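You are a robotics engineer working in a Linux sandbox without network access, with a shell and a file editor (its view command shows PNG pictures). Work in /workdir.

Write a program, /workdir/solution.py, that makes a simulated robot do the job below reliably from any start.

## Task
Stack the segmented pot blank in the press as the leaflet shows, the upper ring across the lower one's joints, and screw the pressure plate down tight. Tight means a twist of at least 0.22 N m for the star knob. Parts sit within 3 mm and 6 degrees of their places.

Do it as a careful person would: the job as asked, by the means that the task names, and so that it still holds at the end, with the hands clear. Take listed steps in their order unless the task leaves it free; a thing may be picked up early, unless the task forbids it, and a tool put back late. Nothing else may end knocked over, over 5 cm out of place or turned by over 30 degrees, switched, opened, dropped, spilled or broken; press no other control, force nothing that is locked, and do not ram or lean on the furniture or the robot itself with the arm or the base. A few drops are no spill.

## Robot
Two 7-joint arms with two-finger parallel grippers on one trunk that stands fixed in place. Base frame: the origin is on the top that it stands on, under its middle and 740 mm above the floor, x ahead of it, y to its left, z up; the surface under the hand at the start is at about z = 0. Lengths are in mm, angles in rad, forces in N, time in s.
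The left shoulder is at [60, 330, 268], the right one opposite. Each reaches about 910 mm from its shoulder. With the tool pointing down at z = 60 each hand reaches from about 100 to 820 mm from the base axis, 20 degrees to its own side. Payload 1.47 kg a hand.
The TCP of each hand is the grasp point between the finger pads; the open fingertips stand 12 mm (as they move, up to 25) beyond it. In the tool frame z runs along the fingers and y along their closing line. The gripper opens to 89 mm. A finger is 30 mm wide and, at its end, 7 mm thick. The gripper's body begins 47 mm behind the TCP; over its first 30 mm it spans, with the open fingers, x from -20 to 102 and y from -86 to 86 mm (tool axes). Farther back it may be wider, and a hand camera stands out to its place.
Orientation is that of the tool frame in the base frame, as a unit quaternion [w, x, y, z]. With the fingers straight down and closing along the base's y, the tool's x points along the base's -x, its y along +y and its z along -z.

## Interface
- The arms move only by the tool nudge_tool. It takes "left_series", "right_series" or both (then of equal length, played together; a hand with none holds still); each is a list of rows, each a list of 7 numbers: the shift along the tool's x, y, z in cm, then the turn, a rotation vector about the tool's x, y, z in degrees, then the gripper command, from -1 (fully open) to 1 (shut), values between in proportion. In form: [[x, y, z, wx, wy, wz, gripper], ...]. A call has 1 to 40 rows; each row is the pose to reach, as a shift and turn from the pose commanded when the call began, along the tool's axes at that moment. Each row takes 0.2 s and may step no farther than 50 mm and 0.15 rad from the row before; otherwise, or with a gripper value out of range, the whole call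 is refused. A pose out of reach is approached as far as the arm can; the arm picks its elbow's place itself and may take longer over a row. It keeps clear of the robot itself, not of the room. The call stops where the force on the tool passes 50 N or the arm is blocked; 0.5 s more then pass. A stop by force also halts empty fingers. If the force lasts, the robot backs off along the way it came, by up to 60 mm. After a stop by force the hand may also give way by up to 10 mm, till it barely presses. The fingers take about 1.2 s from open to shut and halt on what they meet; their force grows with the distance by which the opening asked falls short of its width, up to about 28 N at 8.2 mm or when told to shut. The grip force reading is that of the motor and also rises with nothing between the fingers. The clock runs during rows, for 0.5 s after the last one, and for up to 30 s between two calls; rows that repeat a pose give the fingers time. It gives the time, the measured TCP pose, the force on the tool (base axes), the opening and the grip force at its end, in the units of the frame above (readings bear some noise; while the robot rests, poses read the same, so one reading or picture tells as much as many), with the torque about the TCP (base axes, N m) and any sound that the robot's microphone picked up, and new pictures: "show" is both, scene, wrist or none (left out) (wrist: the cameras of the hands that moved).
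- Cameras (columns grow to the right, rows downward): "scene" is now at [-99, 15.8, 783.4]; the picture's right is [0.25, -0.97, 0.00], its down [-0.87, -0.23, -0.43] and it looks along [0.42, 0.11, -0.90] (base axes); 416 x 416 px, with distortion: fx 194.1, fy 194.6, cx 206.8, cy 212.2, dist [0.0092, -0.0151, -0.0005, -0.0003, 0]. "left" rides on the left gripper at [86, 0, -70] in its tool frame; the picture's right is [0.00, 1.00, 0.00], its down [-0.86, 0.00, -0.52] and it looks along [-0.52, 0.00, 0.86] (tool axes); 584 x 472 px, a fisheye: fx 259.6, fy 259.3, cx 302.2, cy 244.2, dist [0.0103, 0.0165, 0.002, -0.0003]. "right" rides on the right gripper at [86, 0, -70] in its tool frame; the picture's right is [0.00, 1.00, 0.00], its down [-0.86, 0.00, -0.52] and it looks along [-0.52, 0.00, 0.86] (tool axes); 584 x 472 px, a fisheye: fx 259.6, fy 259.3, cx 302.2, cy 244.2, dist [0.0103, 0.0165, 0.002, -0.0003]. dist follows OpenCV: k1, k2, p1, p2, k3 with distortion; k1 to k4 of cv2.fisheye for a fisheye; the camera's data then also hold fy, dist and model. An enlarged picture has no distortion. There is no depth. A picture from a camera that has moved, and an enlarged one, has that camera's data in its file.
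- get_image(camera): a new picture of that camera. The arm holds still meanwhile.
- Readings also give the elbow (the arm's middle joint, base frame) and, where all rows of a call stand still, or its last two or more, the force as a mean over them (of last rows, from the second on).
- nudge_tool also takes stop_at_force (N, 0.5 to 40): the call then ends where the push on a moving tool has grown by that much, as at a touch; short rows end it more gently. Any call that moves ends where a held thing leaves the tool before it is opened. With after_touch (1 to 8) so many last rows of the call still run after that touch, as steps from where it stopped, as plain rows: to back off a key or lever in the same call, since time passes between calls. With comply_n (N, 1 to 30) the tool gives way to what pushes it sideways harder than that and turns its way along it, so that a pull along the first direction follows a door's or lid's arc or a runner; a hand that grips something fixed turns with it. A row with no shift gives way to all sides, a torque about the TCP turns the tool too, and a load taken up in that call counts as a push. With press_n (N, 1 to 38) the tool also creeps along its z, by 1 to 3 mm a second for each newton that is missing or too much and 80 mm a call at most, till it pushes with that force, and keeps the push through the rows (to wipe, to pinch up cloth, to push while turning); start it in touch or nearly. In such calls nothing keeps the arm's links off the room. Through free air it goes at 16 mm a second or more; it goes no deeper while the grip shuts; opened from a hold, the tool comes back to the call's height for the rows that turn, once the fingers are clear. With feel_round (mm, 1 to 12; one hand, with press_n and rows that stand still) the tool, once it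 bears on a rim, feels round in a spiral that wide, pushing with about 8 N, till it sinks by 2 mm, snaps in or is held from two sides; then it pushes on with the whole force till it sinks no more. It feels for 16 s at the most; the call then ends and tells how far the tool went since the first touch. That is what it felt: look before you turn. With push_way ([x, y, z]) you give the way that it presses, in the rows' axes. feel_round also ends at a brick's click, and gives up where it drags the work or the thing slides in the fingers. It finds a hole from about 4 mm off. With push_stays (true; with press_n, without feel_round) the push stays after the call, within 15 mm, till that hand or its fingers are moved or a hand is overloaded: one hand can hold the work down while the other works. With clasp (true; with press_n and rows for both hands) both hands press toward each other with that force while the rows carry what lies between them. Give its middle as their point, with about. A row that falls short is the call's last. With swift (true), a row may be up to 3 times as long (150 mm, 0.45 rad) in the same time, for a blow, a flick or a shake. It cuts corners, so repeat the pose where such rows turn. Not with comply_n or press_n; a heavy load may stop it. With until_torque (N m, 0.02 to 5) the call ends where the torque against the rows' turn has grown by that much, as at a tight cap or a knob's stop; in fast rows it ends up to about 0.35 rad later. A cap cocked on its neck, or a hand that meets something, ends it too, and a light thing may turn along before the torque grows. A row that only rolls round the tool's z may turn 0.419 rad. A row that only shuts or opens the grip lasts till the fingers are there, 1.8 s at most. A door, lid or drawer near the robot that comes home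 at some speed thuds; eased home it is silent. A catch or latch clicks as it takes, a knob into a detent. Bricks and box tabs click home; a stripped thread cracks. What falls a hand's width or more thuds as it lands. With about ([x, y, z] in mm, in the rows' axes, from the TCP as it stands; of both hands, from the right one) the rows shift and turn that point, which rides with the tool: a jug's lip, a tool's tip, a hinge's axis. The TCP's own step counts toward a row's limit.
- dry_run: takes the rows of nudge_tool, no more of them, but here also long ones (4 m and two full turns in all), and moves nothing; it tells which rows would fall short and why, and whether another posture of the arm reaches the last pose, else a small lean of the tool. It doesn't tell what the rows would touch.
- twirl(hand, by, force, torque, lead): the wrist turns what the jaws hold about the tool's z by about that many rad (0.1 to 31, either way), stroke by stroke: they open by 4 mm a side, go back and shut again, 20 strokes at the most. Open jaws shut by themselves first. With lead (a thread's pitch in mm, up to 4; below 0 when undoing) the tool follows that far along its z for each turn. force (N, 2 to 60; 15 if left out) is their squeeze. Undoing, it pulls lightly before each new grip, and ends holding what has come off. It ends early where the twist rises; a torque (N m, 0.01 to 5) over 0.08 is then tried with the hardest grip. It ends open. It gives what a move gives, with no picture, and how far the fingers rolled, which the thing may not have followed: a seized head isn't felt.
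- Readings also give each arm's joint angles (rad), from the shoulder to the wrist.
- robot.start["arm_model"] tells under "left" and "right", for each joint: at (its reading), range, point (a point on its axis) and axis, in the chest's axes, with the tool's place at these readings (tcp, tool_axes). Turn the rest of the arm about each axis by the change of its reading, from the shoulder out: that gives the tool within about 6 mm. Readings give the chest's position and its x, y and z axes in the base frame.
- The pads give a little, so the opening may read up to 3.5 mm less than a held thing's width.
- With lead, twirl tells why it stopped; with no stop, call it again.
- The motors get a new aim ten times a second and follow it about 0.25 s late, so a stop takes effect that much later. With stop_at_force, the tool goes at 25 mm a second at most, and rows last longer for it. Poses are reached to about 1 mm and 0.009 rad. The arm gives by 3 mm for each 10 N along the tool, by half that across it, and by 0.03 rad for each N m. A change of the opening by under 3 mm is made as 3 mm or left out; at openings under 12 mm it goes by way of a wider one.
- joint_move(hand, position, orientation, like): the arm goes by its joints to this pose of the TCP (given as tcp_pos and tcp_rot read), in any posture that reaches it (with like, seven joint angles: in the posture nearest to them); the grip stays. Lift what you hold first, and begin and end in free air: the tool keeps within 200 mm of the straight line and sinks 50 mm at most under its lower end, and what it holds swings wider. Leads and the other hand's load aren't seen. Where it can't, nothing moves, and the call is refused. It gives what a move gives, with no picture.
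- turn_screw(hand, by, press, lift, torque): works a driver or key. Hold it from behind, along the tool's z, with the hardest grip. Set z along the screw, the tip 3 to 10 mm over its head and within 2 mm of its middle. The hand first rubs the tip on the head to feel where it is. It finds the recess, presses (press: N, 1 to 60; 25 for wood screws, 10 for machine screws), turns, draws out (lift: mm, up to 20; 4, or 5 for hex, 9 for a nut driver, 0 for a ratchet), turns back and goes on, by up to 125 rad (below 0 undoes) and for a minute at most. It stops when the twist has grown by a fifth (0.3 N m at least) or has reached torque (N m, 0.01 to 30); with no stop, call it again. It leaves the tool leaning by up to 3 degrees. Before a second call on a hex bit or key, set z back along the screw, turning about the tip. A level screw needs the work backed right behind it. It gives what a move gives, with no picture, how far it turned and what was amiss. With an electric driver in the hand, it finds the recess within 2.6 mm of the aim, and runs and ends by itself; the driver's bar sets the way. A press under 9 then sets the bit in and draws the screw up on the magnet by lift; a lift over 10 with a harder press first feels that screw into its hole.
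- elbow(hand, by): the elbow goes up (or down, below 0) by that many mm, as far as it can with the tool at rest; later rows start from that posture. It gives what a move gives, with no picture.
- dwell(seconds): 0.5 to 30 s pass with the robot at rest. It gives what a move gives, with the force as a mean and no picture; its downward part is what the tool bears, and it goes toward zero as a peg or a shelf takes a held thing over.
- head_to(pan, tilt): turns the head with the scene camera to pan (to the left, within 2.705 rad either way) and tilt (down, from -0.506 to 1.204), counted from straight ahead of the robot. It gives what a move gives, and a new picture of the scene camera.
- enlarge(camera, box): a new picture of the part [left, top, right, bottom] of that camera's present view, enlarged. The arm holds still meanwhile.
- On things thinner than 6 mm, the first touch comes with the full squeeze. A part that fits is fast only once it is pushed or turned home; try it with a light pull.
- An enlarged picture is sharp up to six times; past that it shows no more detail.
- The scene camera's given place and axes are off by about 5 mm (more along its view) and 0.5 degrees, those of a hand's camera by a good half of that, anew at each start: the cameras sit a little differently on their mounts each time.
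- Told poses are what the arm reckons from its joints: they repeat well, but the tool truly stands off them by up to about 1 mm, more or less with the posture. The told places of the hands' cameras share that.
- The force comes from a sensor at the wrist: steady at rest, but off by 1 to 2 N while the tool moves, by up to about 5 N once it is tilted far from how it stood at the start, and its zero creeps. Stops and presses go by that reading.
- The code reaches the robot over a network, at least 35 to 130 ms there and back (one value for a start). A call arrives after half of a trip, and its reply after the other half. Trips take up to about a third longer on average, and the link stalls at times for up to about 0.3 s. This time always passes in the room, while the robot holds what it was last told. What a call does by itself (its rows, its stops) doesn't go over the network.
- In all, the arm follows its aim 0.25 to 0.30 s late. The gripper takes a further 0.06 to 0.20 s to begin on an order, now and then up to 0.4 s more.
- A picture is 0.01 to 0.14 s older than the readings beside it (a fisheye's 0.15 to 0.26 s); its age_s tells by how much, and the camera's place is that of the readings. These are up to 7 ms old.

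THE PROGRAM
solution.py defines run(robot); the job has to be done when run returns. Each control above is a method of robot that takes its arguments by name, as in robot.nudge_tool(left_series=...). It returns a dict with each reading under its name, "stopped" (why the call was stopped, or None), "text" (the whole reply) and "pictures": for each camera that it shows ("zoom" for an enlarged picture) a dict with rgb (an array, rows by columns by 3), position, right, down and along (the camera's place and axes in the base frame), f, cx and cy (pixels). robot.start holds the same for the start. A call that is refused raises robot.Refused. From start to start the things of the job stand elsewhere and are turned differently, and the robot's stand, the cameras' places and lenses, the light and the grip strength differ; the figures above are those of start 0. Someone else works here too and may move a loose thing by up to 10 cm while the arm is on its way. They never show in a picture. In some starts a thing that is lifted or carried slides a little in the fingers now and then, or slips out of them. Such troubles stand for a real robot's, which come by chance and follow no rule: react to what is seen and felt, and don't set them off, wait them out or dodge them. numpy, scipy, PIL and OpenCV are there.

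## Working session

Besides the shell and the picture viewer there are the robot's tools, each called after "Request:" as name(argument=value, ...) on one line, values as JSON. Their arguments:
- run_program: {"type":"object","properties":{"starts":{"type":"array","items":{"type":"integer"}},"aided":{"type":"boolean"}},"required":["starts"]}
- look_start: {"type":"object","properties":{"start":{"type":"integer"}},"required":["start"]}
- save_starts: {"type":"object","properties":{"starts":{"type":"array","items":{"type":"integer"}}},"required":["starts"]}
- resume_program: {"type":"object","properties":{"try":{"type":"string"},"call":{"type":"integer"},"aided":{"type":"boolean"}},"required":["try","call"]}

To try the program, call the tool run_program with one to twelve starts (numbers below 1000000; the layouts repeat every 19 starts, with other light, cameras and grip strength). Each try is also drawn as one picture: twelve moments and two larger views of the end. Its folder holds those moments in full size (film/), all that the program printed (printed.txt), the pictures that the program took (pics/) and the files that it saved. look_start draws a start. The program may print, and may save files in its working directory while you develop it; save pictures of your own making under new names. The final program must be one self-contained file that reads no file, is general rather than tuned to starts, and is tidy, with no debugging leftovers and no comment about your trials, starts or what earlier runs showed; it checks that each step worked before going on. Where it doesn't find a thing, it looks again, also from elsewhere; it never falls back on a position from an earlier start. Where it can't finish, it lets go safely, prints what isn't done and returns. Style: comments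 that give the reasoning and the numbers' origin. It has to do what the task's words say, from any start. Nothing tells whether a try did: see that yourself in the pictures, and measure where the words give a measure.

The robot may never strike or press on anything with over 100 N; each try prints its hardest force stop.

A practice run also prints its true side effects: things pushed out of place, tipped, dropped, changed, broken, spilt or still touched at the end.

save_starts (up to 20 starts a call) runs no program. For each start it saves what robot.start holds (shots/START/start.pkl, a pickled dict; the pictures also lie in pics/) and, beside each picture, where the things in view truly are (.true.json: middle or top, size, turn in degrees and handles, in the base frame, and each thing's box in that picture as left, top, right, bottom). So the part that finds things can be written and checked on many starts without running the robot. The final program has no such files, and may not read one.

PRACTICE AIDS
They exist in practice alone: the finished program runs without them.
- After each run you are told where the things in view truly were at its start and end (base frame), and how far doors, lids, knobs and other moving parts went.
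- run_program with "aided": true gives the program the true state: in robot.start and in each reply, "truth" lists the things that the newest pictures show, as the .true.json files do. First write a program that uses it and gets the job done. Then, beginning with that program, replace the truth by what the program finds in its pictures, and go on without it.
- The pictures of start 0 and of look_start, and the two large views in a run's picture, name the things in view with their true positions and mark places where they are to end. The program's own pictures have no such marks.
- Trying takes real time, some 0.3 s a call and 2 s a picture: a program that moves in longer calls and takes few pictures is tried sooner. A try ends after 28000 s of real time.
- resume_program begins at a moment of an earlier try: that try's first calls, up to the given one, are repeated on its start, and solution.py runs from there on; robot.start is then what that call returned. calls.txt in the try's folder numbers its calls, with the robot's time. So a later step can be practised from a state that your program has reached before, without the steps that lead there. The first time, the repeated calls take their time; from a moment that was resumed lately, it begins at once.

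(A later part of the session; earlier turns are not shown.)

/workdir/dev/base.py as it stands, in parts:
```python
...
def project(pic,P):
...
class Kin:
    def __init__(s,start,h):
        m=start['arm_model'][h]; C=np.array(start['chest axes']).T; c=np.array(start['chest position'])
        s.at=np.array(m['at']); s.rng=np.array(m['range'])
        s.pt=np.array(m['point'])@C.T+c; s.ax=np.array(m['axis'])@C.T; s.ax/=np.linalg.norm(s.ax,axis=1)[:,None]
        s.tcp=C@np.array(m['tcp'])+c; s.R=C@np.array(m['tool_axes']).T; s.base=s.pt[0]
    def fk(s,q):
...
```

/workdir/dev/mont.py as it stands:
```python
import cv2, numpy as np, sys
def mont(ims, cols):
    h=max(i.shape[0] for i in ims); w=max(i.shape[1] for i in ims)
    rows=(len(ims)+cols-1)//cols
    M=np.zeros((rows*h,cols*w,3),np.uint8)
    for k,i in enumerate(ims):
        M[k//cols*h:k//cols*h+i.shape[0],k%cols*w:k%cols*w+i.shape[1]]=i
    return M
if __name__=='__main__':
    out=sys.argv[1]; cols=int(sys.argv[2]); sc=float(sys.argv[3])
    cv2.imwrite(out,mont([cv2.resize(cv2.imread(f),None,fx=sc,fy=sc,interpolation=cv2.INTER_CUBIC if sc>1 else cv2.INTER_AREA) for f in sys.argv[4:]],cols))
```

View /workdir/dev/m.png

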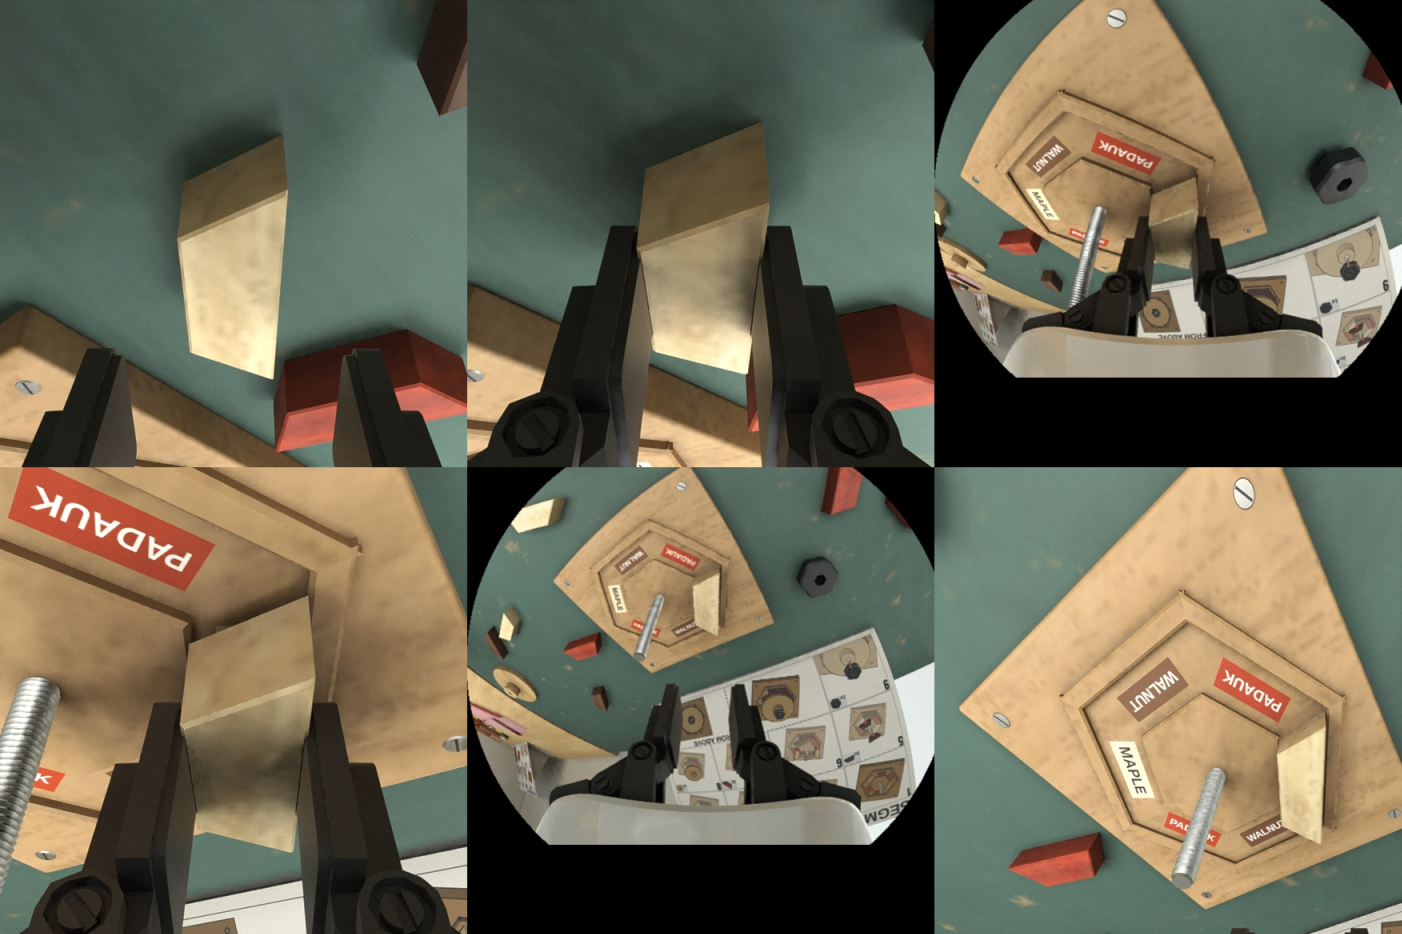

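```bash
cd /workdir; mkdir -p src
cat > src/10_geometry.py <<'E'
"""Stacks the segmented pot blank in the press and screws the pressure plate down.

Lengths are in mm, angles in rad, forces in N, all in the base frame unless said otherwise.
"""
import cv2
import numpy as np
from scipy.spatial.transform import Rotation

# ------------------------------------------------------------------------------------------------
# The kit, as measured in close pictures from several sides
# ------------------------------------------------------------------------------------------------
SEG_LENGTH, SEG_WIDTH, SEG_HEIGHT = 71.0, 24.0, 22.0
RING_RADIUS = 50.0                      # from the rod to a segment's middle, and to a label's
LABEL_SIZE = (14.0, 36.0)
BOARD_HALF, BOARD_TOP = 95.0, 18.0
FENCE_HEIGHT = 2.5                      # the sloped walls of the channel that takes the lower ring
ROD_RADIUS, ROD_TOP, ROD_PITCH = 5.0, 108.0, 1.5
PLATE_RADIUS, PLATE_THICK, HUB_RADIUS, HUB_TOP, PLATE_BORE = 66.0, 12.0, 20.0, 32.0, 5.4
KNOB_HEIGHT, KNOB_WIDTH = 24.0, 40.0    # the width is that across two pairs of its six lobes
LEAFLET_HALF, LEAFLET_DEPTH, LEAFLET_TOP, LEAFLET_LEAN = 210.0, 193.0, 265.0, 0.47

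# The leaflet: pairs go in this order on their labels, then in the same order on top, where each
# wood lies 30 degrees anticlockwise (from above) of its lower self, across a joint.
WOODS = ("walnut", "maple", "padauk")
UPPER_TURN = np.radians(30)

HANDS = ("left", "right")
UP = np.array([0.0, 0.0, 1.0])


class Trouble(Exception):
    """A step went wrong; it may be tried again."""


# ------------------------------------------------------------------------------------------------
# Geometry
# ------------------------------------------------------------------------------------------------
def turn(vector):
    return Rotation.from_rotvec(vector).as_matrix()


def turn_z(angle):
    return turn([0.0, 0.0, angle])


def turn_between(a, b):
    """The rotation vector that takes the axes a to the axes b, given along a."""
    return Rotation.from_matrix(a.T @ b).as_rotvec()


def wrap(angle, period=2 * np.pi):
    return (angle + period / 2) % period - period / 2


def heading(angle):
    return np.array([np.cos(angle), np.sin(angle), 0.0])


def azimuth(vector):
    return np.arctan2(vector[1], vector[0])


def norm(vectors):
    return np.linalg.norm(vectors, axis=-1)


def unit(vectors):
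    return vectors / (norm(vectors)[..., None] + 1e-12)


def pose(place=(0.0, 0.0, 0.0), axes=np.eye(3)):
    matrix = np.eye(4)
    matrix[:3, :3], matrix[:3, 3] = axes, place
    return matrix


def level_pose(x, y, z, yaw):
    return pose((x, y, z), turn_z(yaw))


def shifted(matrix, by):
    return pose(by) @ matrix


def inverse(matrix):
    return np.linalg.inv(matrix)


def apply(matrix, points):
    return np.asarray(points, float) @ matrix[:3, :3].T + matrix[:3, 3]


def tool_axes(camera_side, lean=0.0):
    """Fingers down, the camera towards that azimuth, the body leaning to the camera's side."""
    return turn_z(camera_side) @ np.diag([1.0, -1.0, -1.0]) @ turn([0.0, -lean, 0.0])


def rectangle(x0, x1, y0, y1):
    return np.array([[x0, y0], [x1, y0], [x1, y1], [x0, y1]], float)


def circle(radius, corners=36):
    angles = np.arange(corners) * 2 * np.pi / corners
    return np.c_[radius * np.cos(angles), radius * np.sin(angles)]


def at_height(outline, z):
    return np.c_[outline, np.full(len(outline), z)]


class Prism:
    """A convex, anticlockwise outline drawn out from one height to another, set at a pose."""

    def __init__(self, outline, bottom, top, frame=np.eye(4)):
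        self.outline, self.bottom, self.top, self.frame = outline, bottom, top, frame
        sides = np.roll(outline, -1, axis=0) - outline
        normals = unit(np.c_[sides[:, 1], -sides[:, 0]])
        self.normals = np.vstack([at_height(normals, 0.0), UP, -UP])
        self.offsets = np.r_[(normals * outline).sum(1), top, -bottom]

    def moved(self, frame):
        return Prism(self.outline, self.bottom, self.top, frame @ self.frame)

    def corners(self):
        return apply(self.frame, np.vstack([at_height(self.outline, z) for z in (self.bottom, self.top)]))

    def distance(self, points):
        """Distance from the nearest face's plane: exact over a face, too small past an edge."""
        return (apply(inverse(self.frame), points) @ self.normals.T - self.offsets).max(-1)

    def hides(self, eye, points, shrink):
        """Whether the lines of sight from the eye to the points pass through the shrunk prism."""
        back = inverse(self.frame)
        eye, points = apply(back, eye), apply(back, points)
        rates = (points - eye) @ self.normals.T
        rates[np.abs(rates) < 1e-9] = 1e-9
        crossings = (self.offsets - shrink - self.normals @ eye) / rates
        enter = np.where(rates < 0, crossings, 0.0).max(1)
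        leave = np.where(rates > 0, crossings, 1.0).min(1)
        return np.maximum(enter, 0.0) < np.minimum(leave, 1.0)


E
cat > src/30_arm.py <<'E'
# ------------------------------------------------------------------------------------------------
# The arm's kinematics and its bulk
# ------------------------------------------------------------------------------------------------
# Balls that cover the links, read off pictures of the arm: the link's number, the middle (from the
# shoulder, with all joints at zero and the arm upright) and the radius.
LINK_BALLS = np.array([
    (0, 0, 0, -262, 62), (0, -65, 0, -240, 35), (0, 0, 0, -215, 48), (0, 0, 0, -175, 48),
    (0, 0, 0, -135, 48), (0, 0, 0, -95, 48), (0, 0, 0, -55, 48),
    (1, 0, 0, 0, 50), (1, 0, 35, 0, 48),
    (2, 0, 75, 0, 48), (2, 0, 75, 55, 46), (2, 0, 60, 110, 48), (2, 0, 15, 150, 50),
    (3, 0, 0, 205, 45), (3, 20, 0, 255, 48), (3, 52, -10, 293, 48),
    (4, 52, -60, 293, 44), (4, 25, -60, 345, 42), (4, 0, -35, 400, 44), (4, -25, 0, 450, 42),
    (5, -25, 0, 500, 40), (5, -25, 0, 545, 40), (5, -25, 0, 590, 40), (5, -25, 0, 635, 44),
    (6, -25, 45, 635, 40), (6, -65, 35, 640, 40), (6, -101, 0, 640, 44), (6, -101, 0, 690, 42)], float)

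# The same for the gripper, in the tool frame: its body, the camera with its shroud, and one
# finger with its linkage, whose y counts from the pad's face.
BODY_BALLS = np.array([
    (0, 0, -140, 42), (0, 14, -105, 39), (0, -14, -105, 39), (0, 30, -70, 23), (0, -30, -70, 23),
    (30, 25, -72, 25), (30, -25, -72, 25), (55, 0, -85, 34), (82, 0, -80, 24)], float)
FINGER_BALLS = np.array([
    (11, 4, 20, 5), (-11, 4, 20, 5), (0, 5, 19, 6), (0, 7, 5, 9), (0, 8, -15, 12), (0, 25, -33, 11),
    (0, 42, -45, 10)], float)

TIP = 25.0      # the fingertips stand this far beyond the TCP at openings under 45 mm


def hand_balls(opening):
    finger = FINGER_BALLS + [0, opening / 2, 0, 0]
    return np.vstack([BODY_BALLS, finger, finger * [1, -1, 1, 1]])


def ball_gaps(a, a_radii, b, b_radii):
    """The least gap between two sets of balls, for each of many postures."""
    squares = (a ** 2).sum(-1)[..., :, None] + (b ** 2).sum(-1)[..., None, :] - 2 * a @ np.swapaxes(b, -1, -2)
    return (np.sqrt(np.maximum(squares, 0.0)) - a_radii[:, None] - b_radii).min((-1, -2))


class Kinematics:
    """One arm's chain, worked out for many postures (rows of seven joint angles) at once."""

    def __init__(self, start, hand):
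        model = start["arm_model"][hand]
        chest = pose(start["chest position"], np.array(start["chest axes"]).T)
        self.limits = np.array(model["range"])
        self.points = apply(chest, model["point"])
        self.axes = unit(np.array(model["axis"]) @ chest[:3, :3].T)
        self.shoulder = self.points[0].copy()
        self.sense = np.sign(self.axes[0, 2])       # the left arm's roll joints count the other way
        # Refer everything to the posture with all joints at zero.
        to_zero = self.links(-np.array([model["at"]]))[0]
        self.tool = to_zero[7] @ chest @ pose(model["tcp"], Rotation.from_matrix(
            np.array(model["tool_axes"]).T).as_matrix())
        self.points = np.array([apply(link, point) for link, point in zip(to_zero, self.points)])
        self.axes = np.array([link[:3, :3] @ axis for link, axis in zip(to_zero, self.axes)])

    def links(self, postures):
        frames = np.tile(np.eye(4), (len(postures), 8, 1, 1))
        for i, (point, axis) in enumerate(zip(self.points, self.axes)):
            cross = np.cross(np.eye(3), axis)
            angles = postures[:, i, None, None]
            step = frames[:, i + 1]
            step[:, :3, :3] += np.sin(angles) * cross + (1 - np.cos(angles)) * (cross @ cross)
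            step[:, :3, 3] = point - step[:, :3, :3] @ point
            frames[:, i + 1] = frames[:, i] @ step
        return frames

    def tool_poses(self, postures):
        return self.links(postures)[:, 7] @ self.tool

    def solve(self, goals, postures, rounds=30):
        """Damped least squares from the given postures; also tells which of them got there."""
        postures = np.array(postures, float)
        goals = np.broadcast_to(goals, (len(postures), 4, 4))
        for _ in range(rounds):
            links = self.links(postures)
            tools = links[:, 7] @ self.tool
            axes = np.einsum("nijk,ik->nij", links[:, :7, :3, :3], self.axes)
            points = np.einsum("nijk,ik->nij", links[:, :7, :3, :3], self.points) + links[:, :7, :3, 3]
            twist = Rotation.from_matrix(goals[:, :3, :3] @ np.swapaxes(tools[:, :3, :3], 1, 2)).as_rotvec()
            errors = np.c_[(goals[:, :3, 3] - tools[:, :3, 3]) / 300, twist]    # 300 mm weigh as 1 rad
            if np.abs(errors).max() < 1e-4:
                break
            rates = np.concatenate([np.cross(axes, tools[:, None, :3, 3] - points) / 300, axes], axis=2)
            square = np.swapaxes(rates, 1, 2) @ rates + 1e-3 * np.eye(6)
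            steps = (rates @ np.linalg.solve(square, errors[..., None]))[..., 0]
            postures += steps * np.minimum(1, 0.5 / (np.abs(steps).max(1, keepdims=True) + 1e-9))
            postures[:, ::2] = wrap(postures[:, ::2])
        return postures, (np.abs(errors).max(1) < 1e-3) & (self.slack(postures) > 0)

    def slack(self, postures):
        """How far each posture is from its nearest joint limit."""
        return np.minimum(postures - self.limits[:, 0], self.limits[:, 1] - postures).min(-1)

    def seeds(self, goal):
        """Postures to search from: the elbow up or swung aside, the wrist plain or rolled over."""
        towards = azimuth(goal[:3, 3] - self.shoulder)
        wrist = towards - azimuth(goal[:3, 0])
        seeds = [(towards - swing, tip, swing, 2.0, roll, 0.9, wrist + roll)
                 for swing, tip in ((0, 0.1), (0.6, 0.6), (-0.6, 0.6), (1.2, 0.9), (-1.2, 0.9),
                                    (1.0, -0.6), (-1.0, -0.6))
                 for roll in (0, 1.2, -1.2, 2.5, -2.5)]
        seeds = np.array(seeds)
        seeds[:, ::2] = wrap(self.sense * seeds[:, ::2])
        return seeds

    def balls(self, postures, in_tool):
        """Middles and radii of the links' balls and then of those given in the tool frame."""
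        links = self.links(postures)
        numbers = np.r_[LINK_BALLS[:, 0].astype(int), np.full(len(in_tool), 7)]
        middles = np.vstack([LINK_BALLS[:, 1:4] + self.shoulder, apply(self.tool, in_tool[:, :3])])
        frames = links[:, numbers]
        middles = np.einsum("nbjk,bk->nbj", frames[..., :3, :3], middles) + frames[..., :3, 3]
        return middles, np.r_[LINK_BALLS[:, 4], in_tool[:, 3]], numbers


E
cat src/10_geometry.py src/30_arm.py > dev/sol.py
cat > dev/t_balls.py <<'E'
import pickle,sys
from sol import *
from base import project
from mont import mont
ims=[]
for s in (0,2,6,8,9,11):
    d=pickle.load(open(f'shots/{s}/start.pkl','rb')); pic=d['pictures']['scene']
    im=cv2.resize(pic['rgb'][...,::-1],None,fx=1.4,fy=1.4,interpolation=cv2.INTER_CUBIC)
    m=np.zeros(im.shape[:2],np.uint8)
    B=[]
    for h in HANDS:
        K=Kinematics(d,h); c,r,n=K.balls(np.array([d[h+'_joint angles']]),hand_balls(60)); B+=list(zip(c[0],r))
    B+=[(np.array([0,0,20.])+t*np.array([-160,0,700]),22) for t in np.linspace(0,.8,30)]
    for c,r in B:
        v=unit(c-pic['position']); a=unit(np.cross(v,[1,0,0])); b=np.cross(v,a); C=circle(r,24)
        if v@pic['along']<.3: continue
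        uv=project(pic,c+C[:,:1]*a+C[:,1:]*b)
        if np.abs(uv).max()<700: cv2.fillConvexPoly(m,((uv+.5)*1.4).astype(np.int32),1)
    cv2.drawContours(im,cv2.findContours(m,cv2.RETR_LIST,cv2.CHAIN_APPROX_NONE)[0],-1,(0,0,255),1); ims.append(im)
cv2.imwrite('dev/m.png',mont(ims,3))
E
python3 dev/t_balls.py
```

```text
(no output)
```

View /workdir/dev/m.png

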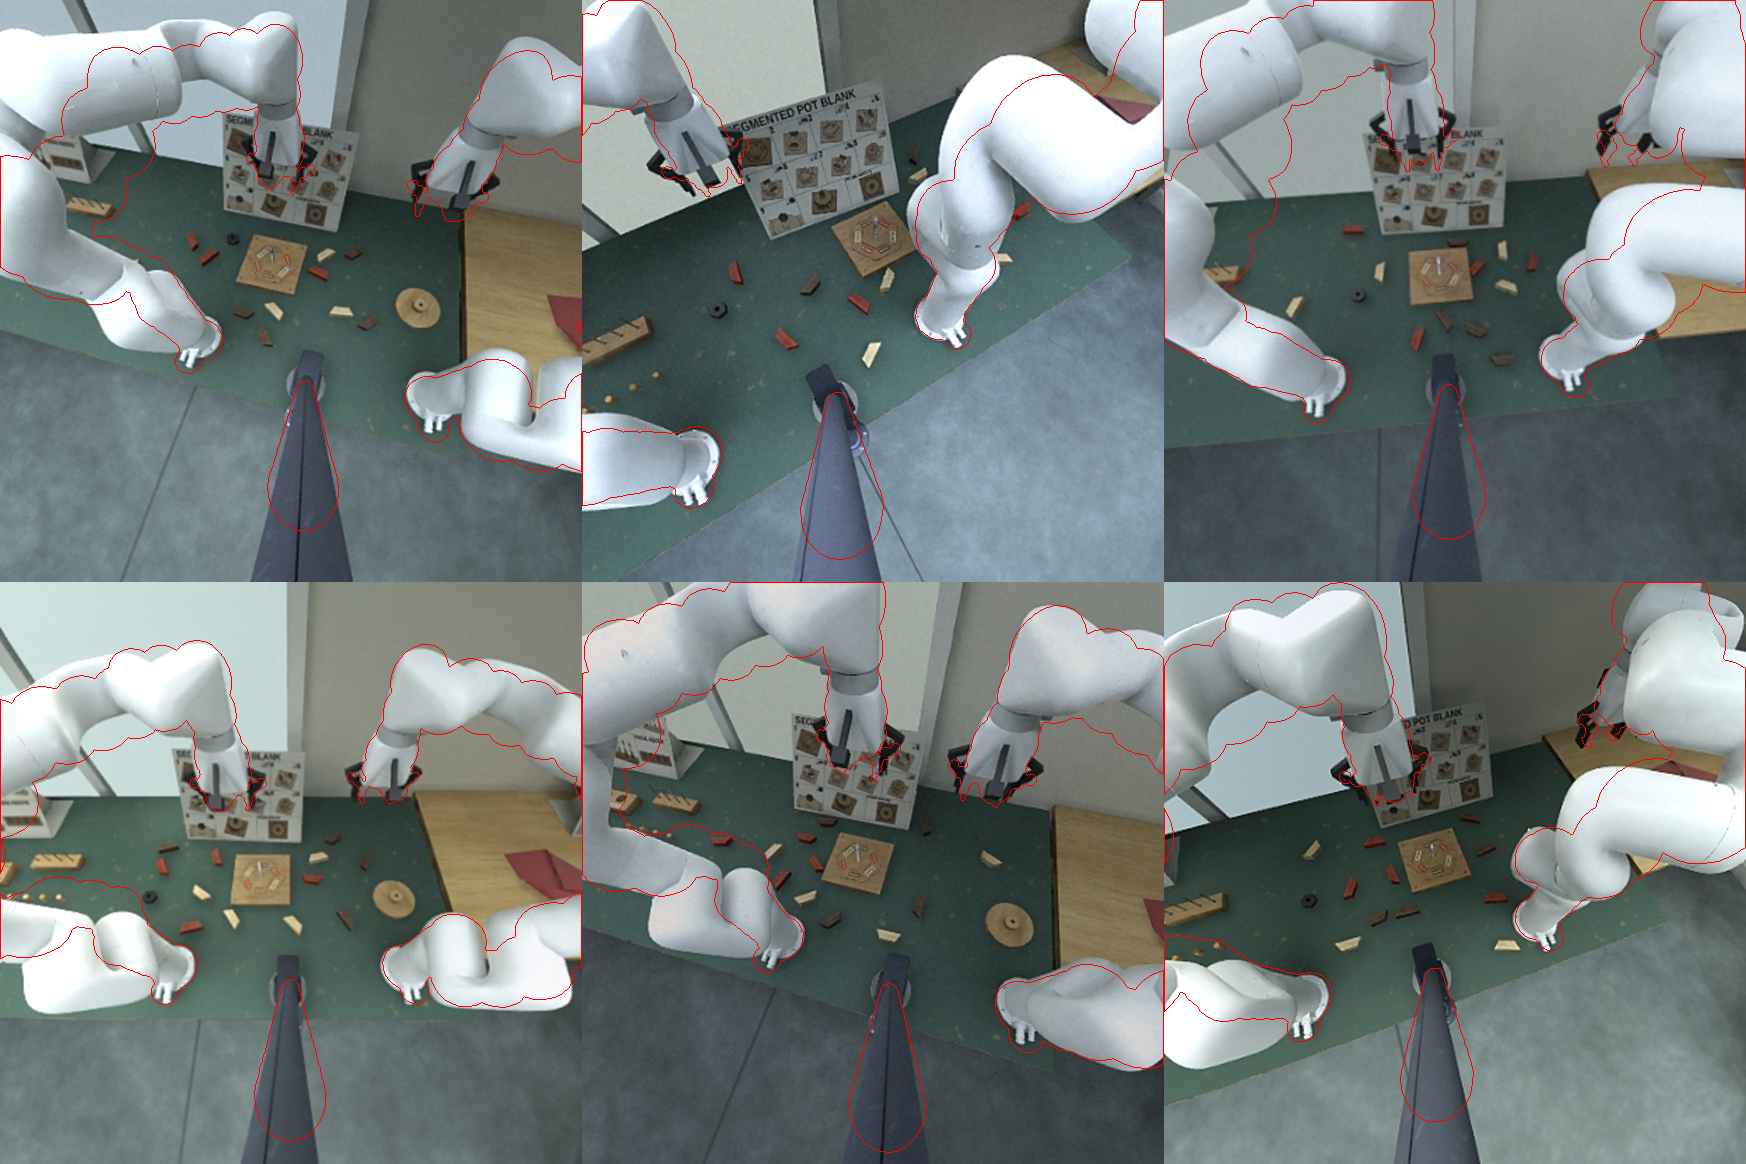

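```bash
cd /workdir; python3 - <<'E'
s=open('src/30_arm.py').read()
s=s.replace("""# shoulder, with all joints at zero and the arm upright) and the radius.""","""# shoulder, with all joints at zero and the arm upright) and the radius. The left arm is the
# mirror image.""")
s=s.replace("(1, 0, 0, 0, 50), (1, 0, 35, 0, 48),","(1, 0, 0, 0, 50), (1, 0, 45, 0, 48),")
s=s.replace("(2, 0, 75, 0, 48), (2, 0, 75, 55, 46), (2, 0, 60, 110, 48), (2, 0, 15, 150, 50),","(2, 0, 92, 0, 46), (2, 0, 88, 55, 44), (2, 0, 68, 110, 48), (2, 0, 15, 150, 52),")
s=s.replace("(4, 52, -60, 293, 44), (4, 25, -60, 345, 42), (4, 0, -35, 400, 44), (4, -25, 0, 450, 42),","(4, 52, -72, 293, 44), (4, 25, -68, 345, 42), (4, 0, -38, 400, 44), (4, -25, 0, 450, 42),")
s=s.replace("(5, -25, 0, 500, 40), (5, -25, 0, 545, 40), (5, -25, 0, 590, 40), (5, -25, 0, 635, 44),","(5, -25, 0, 500, 38), (5, -25, 0, 545, 36), (5, -25, 0, 590, 36), (5, -25, 0, 635, 40),")
s=s.replace("(6, -25, 45, 635, 40), (6, -65, 35, 640, 40), (6, -101, 0, 640, 44), (6, -101, 0, 690, 42)]","(6, -25, 30, 635, 38), (6, -65, 25, 640, 40), (6, -101, 0, 640, 44), (6, -101, 0, 690, 42)]")
s=s.replace("middles = np.vstack([LINK_BALLS[:, 1:4] + self.shoulder, apply(self.tool, in_tool[:, :3])])","middles = np.vstack([LINK_BALLS[:, 1:4] * [1, self.sense, 1] + self.shoulder,\n                             apply(self.tool, in_tool[:, :3])])")
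s=s.replace("""        towards = azimuth(goal[:3, 3] - self.shoulder)""","""        towards = azimuth(goal[:3, 3] - self.shoulder)""")
s+='''# The head's mast: its foot, and the bar that leans back from there.
MAST_BALLS = np.array([(0, 0, 0, 45)] + [(15 - 0.265 * z, 0, 55 + z, 27) for z in range(0, 680, 35)], float)


def own_clearance(middles, radii, numbers):
    """The gap between the far end of an arm and its near end, for each posture."""
    gaps = [ball_gaps(middles[:, far], radii[far], middles[:, near], radii[near])
            for far, near in ((numbers >= 5, numbers <= 2), (numbers == 7, (numbers == 3) | (numbers == 4)),
                              (numbers == 4, numbers <= 1))]
    return np.min(gaps, axis=0)


'''
open('src/30_arm.py','w').write(s)
E
cat > dev/t_dry.py <<'E'
def run(robot):
    import pickle
    last=robot.start; K={h:Kinematics(last,h) for h in HANDS}
    def jm(h,T,q):
        nonlocal last
        x=Rotation.from_matrix(T[:3,:3]).as_quat()
        last=robot.joint_move(hand=h,position=T[:3,3].tolist(),orientation=[x[3],*x[:3]],like=list(q))
        print(h,np.round(q,2),last[h+'_joint angles'],last['t'])
    def jq(h,q): jm(h,K[h].tool_poses(np.array([q]))[0],q)
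    park=[-2.6,0.05,1.4,1.75,0,1.7,0]
    def dry(h,T):
        q=last[h+'_tcp_rot']; R0=Rotation.from_quat([*q[1:],q[0]]).as_matrix(); p0=np.array(last[h+'_tcp_pos']); rows=[]
        for p in (T[:3,3]+[0,0,150],T[:3,3]):
            rows.append([float(v) for v in (*(R0.T@(p-p0)/10),*np.degrees(turn_between(R0,T[:3,:3])),.1)])
        return robot.dry_run(**{h+'_series':rows})['text']
    rng=np.random.default_rng(0); out=[]
    jq('right',park); jq('left',park)
    for h in HANDS:
        T=pose([300,380 if h=='left' else 100,330],tool_axes(0.3)); q,ok=K[h].solve(T,K[h].seeds(T)[:1]); jm(h,T,q[0])
        r=robot.nudge_tool(**{h+'_series':[[0,0,0,0,0,0,.1]]*3},show='scene')
        for i in range(170):
            a=rng.uniform(-1.9,1.9); r=rng.uniform(90,170)
            if h=='right' and i%4==0: c=np.array([0,0,14.])+heading(a)*rng.uniform(70,140)
            else: c=np.array([60,330,14.])+heading(a)*r
            R=tool_axes(rng.uniform(-np.pi,np.pi),np.radians(rng.choice([-60,-45,-30,-15,0,0,16,16,30])))
            T=pose(c-25*R[:,2],R); out.append((h,T,dry(h,T)))
        jq(h,park)
    pickle.dump(out,open('dry.pkl','wb'))
E
cat src/10_geometry.py src/30_arm.py dev/t_dry.py > solution.py
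```

```text
(no output)
```

Request:
run_program(starts=[0])

```text
start 0: the program ran to its end; ended at 48 s after 348 calls; force stops 0; side effects: none; picture: runs/008_start0/film.png
truly, at the start (base frame, mm): walnut segment middle [159.0, 233.0, 11.0], turned 84.0 degrees; walnut segment middle [456.0, -66.0, 11.0], turned 136.0 degrees; maple segment middle [190.0, 137.0, 11.0], turned -125.0 degrees; maple segment middle [236.0, -57.0, 11.0], turned -82.0 degrees; padauk segment middle [352.0, 35.0, 11.0], turned -105.0 degrees; padauk segment middle [115.0, 431.0, 11.0], turned 113.0 degrees; walnut segment middle [222.0, -144.0, 11.0], turned 136.0 degrees; walnut segment middle [104.0, 146.0, 11.0], turned 39.0 degrees; maple segment middle [217.0, 633.0, 11.0], turned -6.0 degrees; maple segment middle [423.0, 31.0, 11.0], turned -40.0 degrees; padauk segment middle [321.0, 406.0, 11.0], turned -30.0 degrees; padauk segment middle [368.0, 481.0, 11.0], turned -141.0 degrees; pressure plate middle [311.0, -281.0, 16.0], turned -23.0 degrees; star knob middle [408.0, 349.0, 12.0], turned 141.0 degrees; leaflet middle [631.0, 221.0, 133.0], turned -90.0 degrees
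truly, at the end (base frame, mm): walnut segment middle [159.0, 233.0, 11.0], turned 84.0 degrees; walnut segment middle [456.0, -66.0, 11.0], turned 136.0 degrees; maple segment middle [190.0, 137.0, 11.0], turned -125.0 degrees; maple segment middle [236.0, -57.0, 11.0], turned -82.0 degrees; padauk segment middle [352.0, 35.0, 11.0], turned -105.0 degrees; padauk segment middle [115.0, 431.0, 11.0], turned 113.0 degrees; walnut segment middle [222.0, -144.0, 11.0], turned 136.0 degrees; walnut segment middle [104.0, 146.0, 11.0], turned 39.0 degrees; maple segment middle [217.0, 633.0, 11.0], turned -6.0 degrees; maple segment middle [423.0, 31.0, 11.0], turned -40.0 degrees; padauk segment middle [321.0, 406.0, 11.0], turned -30.0 degrees; padauk segment middle [368.0, 481.0, 11.0], turned -141.0 degrees; pressure plate middle [311.0, -281.0, 16.0], turned -23.0 degrees; star knob middle [408.0, 349.0, 12.0], turned 141.0 degrees; steel spike middle [410.0, 840.0, 52.0], turned 90.0 degrees; drilled spike block middle [410.0, 900.0, 14.0], turned -90.0 degrees
right [-2.6   0.05  1.4   1.75  0.    1.7   0.  ] [-2.531, 0.033, 1.321, 1.752, 0.012, 1.698, -0.01] 5.2
left [-2.6   0.05  1.4   1.75  0.    1.7   0.  ] [-2.475, 0.028, 1.26, 1.751, 0.019, 1.698, -0.021] 9.5
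left [-0.21 -0.81  0.    2.4   0.    1.54  0.09] [-0.201, -0.806, 0.0, 2.403, -0.003, 1.546, 0.103] 12.9
left [-2.6   0.05  1.4   1.75  0.    1.7   0.  ] [-2.285, 0.028, 1.07, 1.745, 0.016, 1.703, -0.021] 28.0
right [ 1.06  0.05 -0.    1.69 -0.    1.4   0.76] [0.771, 0.045, 0.302, 1.696, -0.016, 1.398, 0.773] 32.7
right [-2.6   0.05  1.4   1.75  0.    1.7   0.  ] [-2.391, 0.026, 1.176, 1.751, 0.019, 1.7, -0.021] 48.3
```

```bash
cd /workdir; cat src/10_geometry.py src/30_arm.py > dev/sol.py; cat > dev/t_dry2.py <<'E'
import pickle,time
from sol import *
np.set_printoptions(precision=2,suppress=True,linewidth=170)
d=pickle.load(open('shots/0/start.pkl','rb')); K={h:Kinematics(d,h) for h in HANDS}
D=pickle.load(open('runs/008_start0/dry.pkl','rb'))
park=np.array([[-2.3,0.03,1.1,1.75,0,1.7,0]])
t0=time.time(); R=[]
for h,T,txt in D:
    k=K[h]; q,ok=k.solve(T,k.seeds(T)); q=q[ok]
    good=('every row' in txt) or ('another posture' in txt) or ('row 2' not in txt and '1, 2' not in txt)
    c=-99;qq=None
    if len(q):
        m,r,n=k.balls(q,hand_balls(40)); o=K['left' if h=='right' else 'right']; om,orad,_=o.balls(park,hand_balls(89))
        cl=np.minimum(own_clearance(m,r,n),ball_gaps(m[:,n>0],r[n>0],np.vstack([om[0],MAST_BALLS[:,:3]]),np.r_[orad,MAST_BALLS[:,3]]))
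        c=cl.max(); qq=q[cl.argmax()]
    R.append((h,c,good,'every row' in txt,qq,T))
print((time.time()-t0)/len(D))
for h in HANDS:
    print(h)
    for lo,hi in ((-100,-50),(-50,-20),(-20,-10),(-10,-5),(-5,0),(0,5),(5,10),(10,15),(15,20),(20,30),(30,999)):
        S=[r for r in R if r[0]==h and lo<=r[1]<hi]; print(lo,hi,len(S),'good',sum(r[2] for r in S),'direct',sum(r[3] for r in S))
for r in R:
    if r[1]>12 and not r[2]: print(r[0],round(r[1]),r[4],r[5][:3,3],r[5][:3,2])
E
python3 dev/t_dry2.py
```

```text
0.014147734642028809
left
-100 -50 13 good 0 direct 0
-50 -20 13 good 0 direct 0
-20 -10 13 good 0 direct 0
-10 -5 9 good 0 direct 0
-5 0 8 good 0 direct 0
0 5 5 good 0 direct 0
5 10 6 good 1 direct 0
10 15 12 good 2 direct 0
15 20 8 good 3 direct 0
20 30 18 good 10 direct 4
30 999 65 good 64 direct 46
right
-100 -50 55 good 0 direct 0
-50 -20 16 good 0 direct 0
-20 -10 11 good 1 direct 1
-10 -5 8 good 0 direct 0
-5 0 7 good 2 direct 2
0 5 6 good 2 direct 1
5 10 10 good 2 direct 2
10 15 3 good 1 direct 1
15 20 3 good 2 direct 2
20 30 8 good 8 direct 3
30 999 43 good 43 direct 40
left 15 [ 1.81 -0.38 -0.75  2.99  2.59 -0.5   1.77] [149.65 244.6   39.  ] [ 0.  0. -1.]
left 33 [ 2.53  0.54 -2.75  3.15  0.8   0.98  0.4 ] [204.03 294.73  35.65] [-0.12 -0.49 -0.87]
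left 21 [-2.35  0.64 -1.58  2.91 -2.8  -0.42  1.51] [ 64.7  188.04  35.65] [ 0.45 -0.22 -0.87]
left 12 [-1.77  0.36 -0.86  2.76 -2.52 -0.77  2.85] [ 30.79 432.63  35.65] [ 0.49 -0.09 -0.87]
left 20 [ 2.8  -0.42 -1.44  2.84  2.78 -0.56 -1.85] [ 57.34 209.87  38.03] [-0.25  0.12 -0.96]
left 27 [-0.41  0.45  1.07  2.81  2.27 -0.86  0.34] [191.78 361.55  35.65] [-0.18  0.47 -0.87]
left 17 [ 0.55 -0.34 -0.54  3.    2.75 -0.47  2.98] [170.1  355.76  39.  ] [ 0.  0. -1.]
left 14 [ 2.03 -0.5  -1.21  2.91  2.72 -0.47 -1.25] [120.09 209.32  38.03] [-0.22 -0.17 -0.96]
left 13 [-0.54  0.56  1.13  2.77 -0.81  1.47 -2.83] [168.81 340.97  26.5 ] [-0.31  0.81 -0.5 ]
left 21 [ 0.11 -0.42 -0.95  2.97  2.96 -0.37 -1.18] [185.77 387.81  38.03] [ 0.24 -0.14 -0.96]
left 13 [-2.72  0.03 -2.61  2.86  2.87 -0.53 -0.37] [159.95 281.22  38.15] [ 0.    0.26 -0.97]
left 16 [ 0.37 -0.19  0.5   3.03 -0.36  1.    2.88] [170.54 324.18  31.68] [-0.12  0.7  -0.71]
left 23 [ 1.34  0.29 -2.45  2.94 -2.72 -0.47  1.4 ] [143.35 431.85  39.  ] [ 0.  0. -1.]
left 22 [ 2.79  0.24 -2.42  2.9  -2.77 -0.45 -2.02] [180.22 256.34  39.  ] [ 0.  0. -1.]
left 27 [-0.19 -0.24 -0.17  2.95  3.04 -0.43 -3.  ] [170.09 379.3   39.  ] [ 0.  0. -1.]
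left 20 [ 2.58  1.18 -1.39  2.9  -2.31 -0.64 -1.95] [206.18 324.56  31.68] [ 0.41  0.58 -0.71]
left 19 [ 1.9   0.21 -2.42  2.87 -2.82 -0.45  0.11] [198.39 381.87  39.  ] [ 0.  0. -1.]
left 19 [ 0.76 -0.05  0.36  2.88  2.71 -0.49 -0.6 ] [182.71 266.08  38.15] [ 0.13  0.22 -0.97]
right 17 [ 2.14  0.65 -0.72  1.91  0.59  0.8  -1.99] [104.95 210.61  39.  ] [ 0.  0. -1.]
right 14 [ 1.01  0.89  0.9   1.63 -0.81  1.3  -0.06] [ 22.65 204.5   38.03] [ 0.17 -0.22 -0.96]
right 14 [-2.29 -1.01 -2.36  1.31 -0.53  1.32  0.69] [165.59 250.74  38.03] [-0.16 -0.22 -0.96]
```

```bash
cd /workdir
cat > src/40_motion.py <<'E'
# ------------------------------------------------------------------------------------------------
# Moving an arm
# ------------------------------------------------------------------------------------------------
FULL_OPENING = 88.8
NO_LOAD = np.zeros((0, 4))
CAMERA_IN_TOOL = pose((86, 0, -70), np.array([[0, -0.8557, -0.5175], [1, 0, 0], [0, -0.5175, 0.8557]]))

# Upper arm upright, shoulder housing turned backwards, forearm out to the arm's own side: the
# least in the way of the other arm, with the hand 400 mm up.
PARKED = np.array([-2.5, 0.04, 1.3, 1.75, 0.0, 1.7, 0.0])


class Arm:
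    """One arm: its readings, the pose that it was last told, and its ways to move."""

    def __init__(self, rig, hand):
        self.rig, self.hand = rig, hand
        self.kinematics = Kinematics(rig.robot.start, hand)
        self.read(rig.robot.start)
        self.aim = self.tcp.copy()
        self.asked_opening = FULL_OPENING
        self.load = NO_LOAD                 # balls, in the tool frame, that cover what it holds
        self.mount = np.eye(4)              # where its camera truly sits, from where it is told to
        self.lens = rig.robot.start["pictures"][hand]
        self.random = np.random.default_rng(0)

    def read(self, reply):
        w, x, y, z = reply[self.hand + "_tcp_rot"]
        self.tcp = pose(reply[self.hand + "_tcp_pos"], Rotation.from_quat([x, y, z, w]).as_matrix())
        self.posture = np.array(reply[self.hand + "_joint angles"])
        self.opening = reply[self.hand + "_gripper_width"]
        self.force = np.array(reply[self.hand + "_ft_force"])

    @property
    def other(self):
        return self.rig.arms["left" if self.hand == "right" else "right"]

    # Room ---------------------------------------------------------------------------------------
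    def clearances(self, postures, in_tool=None, solids=None, other_posture=None):
        """For each posture, the gap to the robot itself and the gap to the things in the room."""
        if in_tool is None:
            in_tool = np.vstack([hand_balls(self.opening), self.load])
        middles, radii, numbers = self.kinematics.balls(postures, in_tool)
        other_posture = self.other.posture if other_posture is None else other_posture
        others, other_radii, _ = self.other.kinematics.balls(other_posture[None], hand_balls(FULL_OPENING))
        moving = numbers >= 2
        to_robot = np.minimum(own_clearance(middles, radii, numbers), ball_gaps(
            middles[:, moving], radii[moving],
            np.vstack([others[0], MAST_BALLS[:, :3]]), np.r_[other_radii, MAST_BALLS[:, 3]]))
        middles, radii = middles[:, numbers >= 3], radii[numbers >= 3]
        to_room = middles[..., 2].copy()
        low = middles[..., 2] - radii < LEAFLET_TOP + 60        # nothing on the bench is taller
        for solid in self.rig.solids() if solids is None else solids:
            to_room[low] = np.minimum(to_room[low], solid.distance(middles[low]))
        return to_robot, (to_room - radii).min(1)

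    def postures_for(self, poses, in_tool=None, solids=None, room=8.0):
        """The postures at the first pose from which the tool can go on through the other poses.

        They come as (cost, posture), cheapest first, with the other arm taken to be parked. The
        controller keeps some 20 mm from the robot's body: it took nearly all poses with 30 mm by
        the balls and next to none with under 10, and the cost rises steeply between the two.
        """
        kinematics = self.kinematics
        postures = np.vstack([kinematics.seeds(poses[-1]), self.posture])
        costs = np.zeros(len(postures))
        for goal in poses[::-1]:
            solved, reached = kinematics.solve(goal, postures)
            if goal is not poses[-1]:
                reached &= np.abs(solved - postures).max(1) < 1.0
            postures, costs = solved[reached], costs[reached]
            if not len(postures):
                return []
            to_robot, to_room = self.clearances(postures, in_tool, solids, PARKED)
            slack = kinematics.slack(postures)
            costs = np.maximum(costs, 0.25 * np.maximum(0, 45 - to_robot) + 0.1 * np.maximum(0, 25 - to_room)
                               + 20 * np.maximum(0, 0.25 - slack) + 5 * np.maximum(0, 0.7 - postures[:, 3]))
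            fine = (to_robot > 8) & (to_room > room) & (slack > 0.04)
            postures, costs = postures[fine], costs[fine]
            if not len(postures):
                return []
        # Plain postures are best: the elbow up, the wrist not rolled over.
        costs += 0.8 * np.abs(postures[:, 2]) + 0.6 * np.abs(postures[:, 4])
        return [(costs[i], postures[i]) for i in np.argsort(costs)]

    # Long moves, by the joints --------------------------------------------------------------------
    def leg_is_clear(self, start, end, needed):
        count = int(np.max(np.abs(end - start) * [30, 30, 20, 20, 10, 10, 6])) + 2   # steps of about 20 mm
        gaps = self.clearances(np.linspace(start, end, count))
        return all(gap.min() >= least for gap, least in zip(gaps, needed))

    def route(self, goal, direct):
        """Postures to pass through on a clear way to the goal: straight, or by one or two more."""
        start = self.posture
        needed = [min(want, gap.min() - 3) for want, gap in zip((28, 18), self.clearances(np.array([start, goal])))]
        if direct and self.leg_is_clear(start, goal, needed):
            return [goal]
        routes = []
        for rise in (50, 100, 160, 250):
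            ends = np.array([start, goal, (start + goal) / 2])
            raised, reached = self.kinematics.solve(shifted(self.kinematics.tool_poses(ends), rise * UP), ends)
            routes += [[raised[i] for i in pick] for pick in ([0], [1], [2], [0, 1]) if reached[pick].all()]
        spread = 0.3 + 0.25 * np.abs(goal - start)
        for _ in range(150):
            ends = [start + (goal - start) * self.random.uniform(low, low + 0.5) for low in (0, 0.5)]
            routes.append([end + spread * self.random.normal(size=7) for end in ends][self.random.integers(2):])
        routes = [route for route in routes if self.kinematics.slack(np.array(route)).min() > 0.1]
        routes.sort(key=lambda route: norm(np.diff([start, *route, goal], axis=0) * [3, 3, 2, 2, 1, 1, 0.3]).sum()
                    + 0.5 * len(route))
        for route in routes if direct else routes[self.random.integers(1, 6):]:
            stops = [start, *route, goal]
            if all(self.leg_is_clear(a, b, needed) for a, b in zip(stops, stops[1:])):
                return stops[1:]
        raise Trouble(f"the {self.hand} arm finds no clear way")

    def joint_leg(self, posture):
        """One leg, halved until the tool keeps well within what joint_move allows it to stray."""
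        path = self.kinematics.tool_poses(np.linspace(self.posture, posture, 12))
        places = path[:, :3, 3]
        strays = norm(places - np.linspace(places[0], places[-1], 12)).max()
        if strays > 130 or places[:, 2].min() < min(places[0, 2], places[-1, 2]) - 30:
            self.joint_leg((self.posture + posture) / 2)
            return self.joint_leg(posture)
        x, y, z, w = Rotation.from_matrix(path[-1, :3, :3]).as_quat().tolist()
        reply = self.rig.call("joint_move", hand=self.hand, position=places[-1].tolist(),
                              orientation=[w, x, y, z], like=posture.tolist())
        self.aim = self.tcp.copy() if reply["stopped"] else path[-1]
        if reply["stopped"]:
            raise Trouble(f"the {self.hand} arm was stopped on its way: {reply['stopped']}")

    def travel(self, posture):
        for attempt in range(4):
            try:
                for stop in self.route(posture, direct=attempt == 0):
                    self.joint_leg(stop)
                return
            except self.rig.robot.Refused as refusal:
                reason = refusal
        raise Trouble(f"the {self.hand} arm may not go there: {reason}")

    def travel_to(self, goal):
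        """Goes to a pose in free air, in the plainest posture that is near at hand."""
        options = self.postures_for([goal])
        if not options:
            raise Trouble(f"the {self.hand} arm cannot reach a pose")
        self.travel(min(options, key=lambda option: option[0] + 0.3 * norm(option[1] - self.posture))[1])

    def park(self):
        if np.abs(self.posture - PARKED).max() > 0.45:
            self.travel(PARKED)

    # Short moves, along straight lines ------------------------------------------------------------
    def rows(self, goal, step):
        shift = self.aim[:3, :3].T @ (goal[:3, 3] - self.aim[:3, 3])
        twist = turn_between(self.aim[:3, :3], goal[:3, :3])
        count = int(max(norm(shift) / step, norm(twist) / 0.12)) + 1
        grip = 1 - 2 * self.asked_opening / FULL_OPENING
        return [[*(shift * share / 10).tolist(), *np.degrees(twist * share).tolist(), grip]
                for share in np.linspace(0, 1, min(count, 39) + 1)[1:]]

    def can_move(self, goal):
        reply = self.rig.robot.dry_run(**{self.hand + "_series": self.rows(goal, 30)})
        return "fall short" not in reply["text"]

    def move(self, goal, guard=None, step=30.0, **options):
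        """Goes straight to the goal, or to a touch of that many N; tells whether it was stopped."""
        if guard:
            options["stop_at_force"] = guard
        reply = self.rig.call("nudge_tool", show="none", **{self.hand + "_series": self.rows(goal, step)}, **options)
        lost = reply["stopped"] or norm(self.tcp[:3, 3] - goal[:3, 3]) > 4
        # A stop leaves the commanded pose where the tool got to. The commanded axes are known
        # better than they read, unless the stop came in the middle of a turn.
        turned = norm(turn_between(self.tcp[:3, :3], goal[:3, :3])) > 0.02
        self.aim = pose(self.tcp[:3, 3], (self.tcp if turned else goal)[:3, :3]) if lost else goal.copy()
        return bool(lost)

    def shift(self, by, **options):
        return self.move(shifted(self.aim, by), **options)

    def settle(self, place, **options):
        """Takes out the joints' dead band (about 0.5 mm at the tool) with small level moves."""
        for _ in range(3):
            error = (place - self.tcp[:3, 3]) * [1, 1, 0]
            if norm(error) < 0.4 or self.shift(0.8 * error, **options):
                break

    def set_opening(self, opening):
        self.asked_opening = opening
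        self.move(self.aim)

    # Seeing ---------------------------------------------------------------------------------------
    def look(self, points=None):
        """A picture from the hand's camera: all of its view, or enlarged round the given points."""
        if points is None:
            picture = self.rig.robot.get_image(camera=self.hand)["pictures"][self.hand]
        else:
            pixels = project(self.lens, self.tcp @ CAMERA_IN_TOOL, points)
            height, width = self.lens["rgb"].shape[:2]
            low = np.clip(pixels.min(0), 0, [width - 40, height - 40])
            high = np.clip(pixels.max(0), low + 40, [width, height])
            picture = self.rig.robot.enlarge(camera=self.hand, box=[int(v) for v in (*low, *high)])["pictures"]["zoom"]
        return View(picture, self.mount, hand_solids(self.tcp, self.opening))


E
cat > src/20_vision.py <<'E'
def project(lens, frame, points):
    """Pixels of points for a camera at this frame, by the lens data that come with a picture."""
    local = (np.asarray(points, float) - frame[:3, 3]) @ frame[:3, :3]
    flat = local[..., :2]
    if lens.get("model") == "fisheye":
        off_axis = norm(flat) + 1e-9
        angle = np.arctan2(off_axis, local[..., 2])
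        flat = flat * (angle * np.polyval([*lens["dist"][::-1], 1], angle ** 2) / off_axis)[..., None]
    else:
        flat = flat / np.maximum(local[..., 2:], 1.0)
    return flat * [lens["f"], lens.get("fy", lens["f"])] + [lens["cx"], lens["cy"]]
def hand_solids(t,o): return []
class View:
    def __init__(s,p,m,o): s.p=p
E
cat > dev/t_survey.py <<'E'
class Rig:
    def __init__(self, robot):
        self.robot=robot; self.arms={}
        for h in HANDS: self.arms[h]=Arm(self,h)
        self.fixed=[Prism(rectangle(400,900,-1200,1200),0,265),Prism(rectangle(-100,900,-1200,1200),0,110)]
    def solids(self): return self.fixed
    def call(self,name,**kw):
        r=getattr(self.robot,name)(**kw)
        for a in self.arms.values(): a.read(r)
        if name=='joint_move': print(r['t'],kw['hand'],np.round(kw['position']),np.round(kw['like'],2),self.arms[kw['hand']].posture,r['stopped'])
        return r
def camera_at(x,y,z,side,lean):
    T=pose((0,0,0),tool_axes(side,lean)); return shifted(T,np.array([x,y,z])-(T@CAMERA_IN_TOOL)[:3,3])
def run(robot):
    rig=Rig(robot); L,R=rig.arms['left'],rig.arms['right']
    leaf=np.array([t for t in robot.start['truth'] if t['name']=='leaflet'][0]['centre'])
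    R.park()
    for arm,s in ((L,1),(R,-1)):
        for y in (130,480):
            arm.travel_to(camera_at(270,s*y,440,np.pi,-0.3)); arm.look()
            if y==130 and s*leaf[1]>0:
                arm.travel_to(pose([leaf[0]-240,leaf[1],340],tool_axes(np.pi+s*0.0,0.2)) if abs(leaf[1]-s*330)>70 else pose([leaf[0]-240,leaf[1]-s*60,340],tool_axes(np.pi,0.2)))
                arm.look([[leaf[0]-96+v*.45,leaf[1]+u,v*.89] for u in (-200,200) for v in (90,260)])
        arm.park()
    arm=L if leaf[1]>0 else R
E
sed -i 's/^def shifted(matrix, by):/def shifted(matrix, by):/' src/10_geometry.py; cat src/10_geometry.py src/20_vision.py src/30_arm.py src/40_motion.py dev/t_survey.py > solution.py
```

```text
(no output)
```

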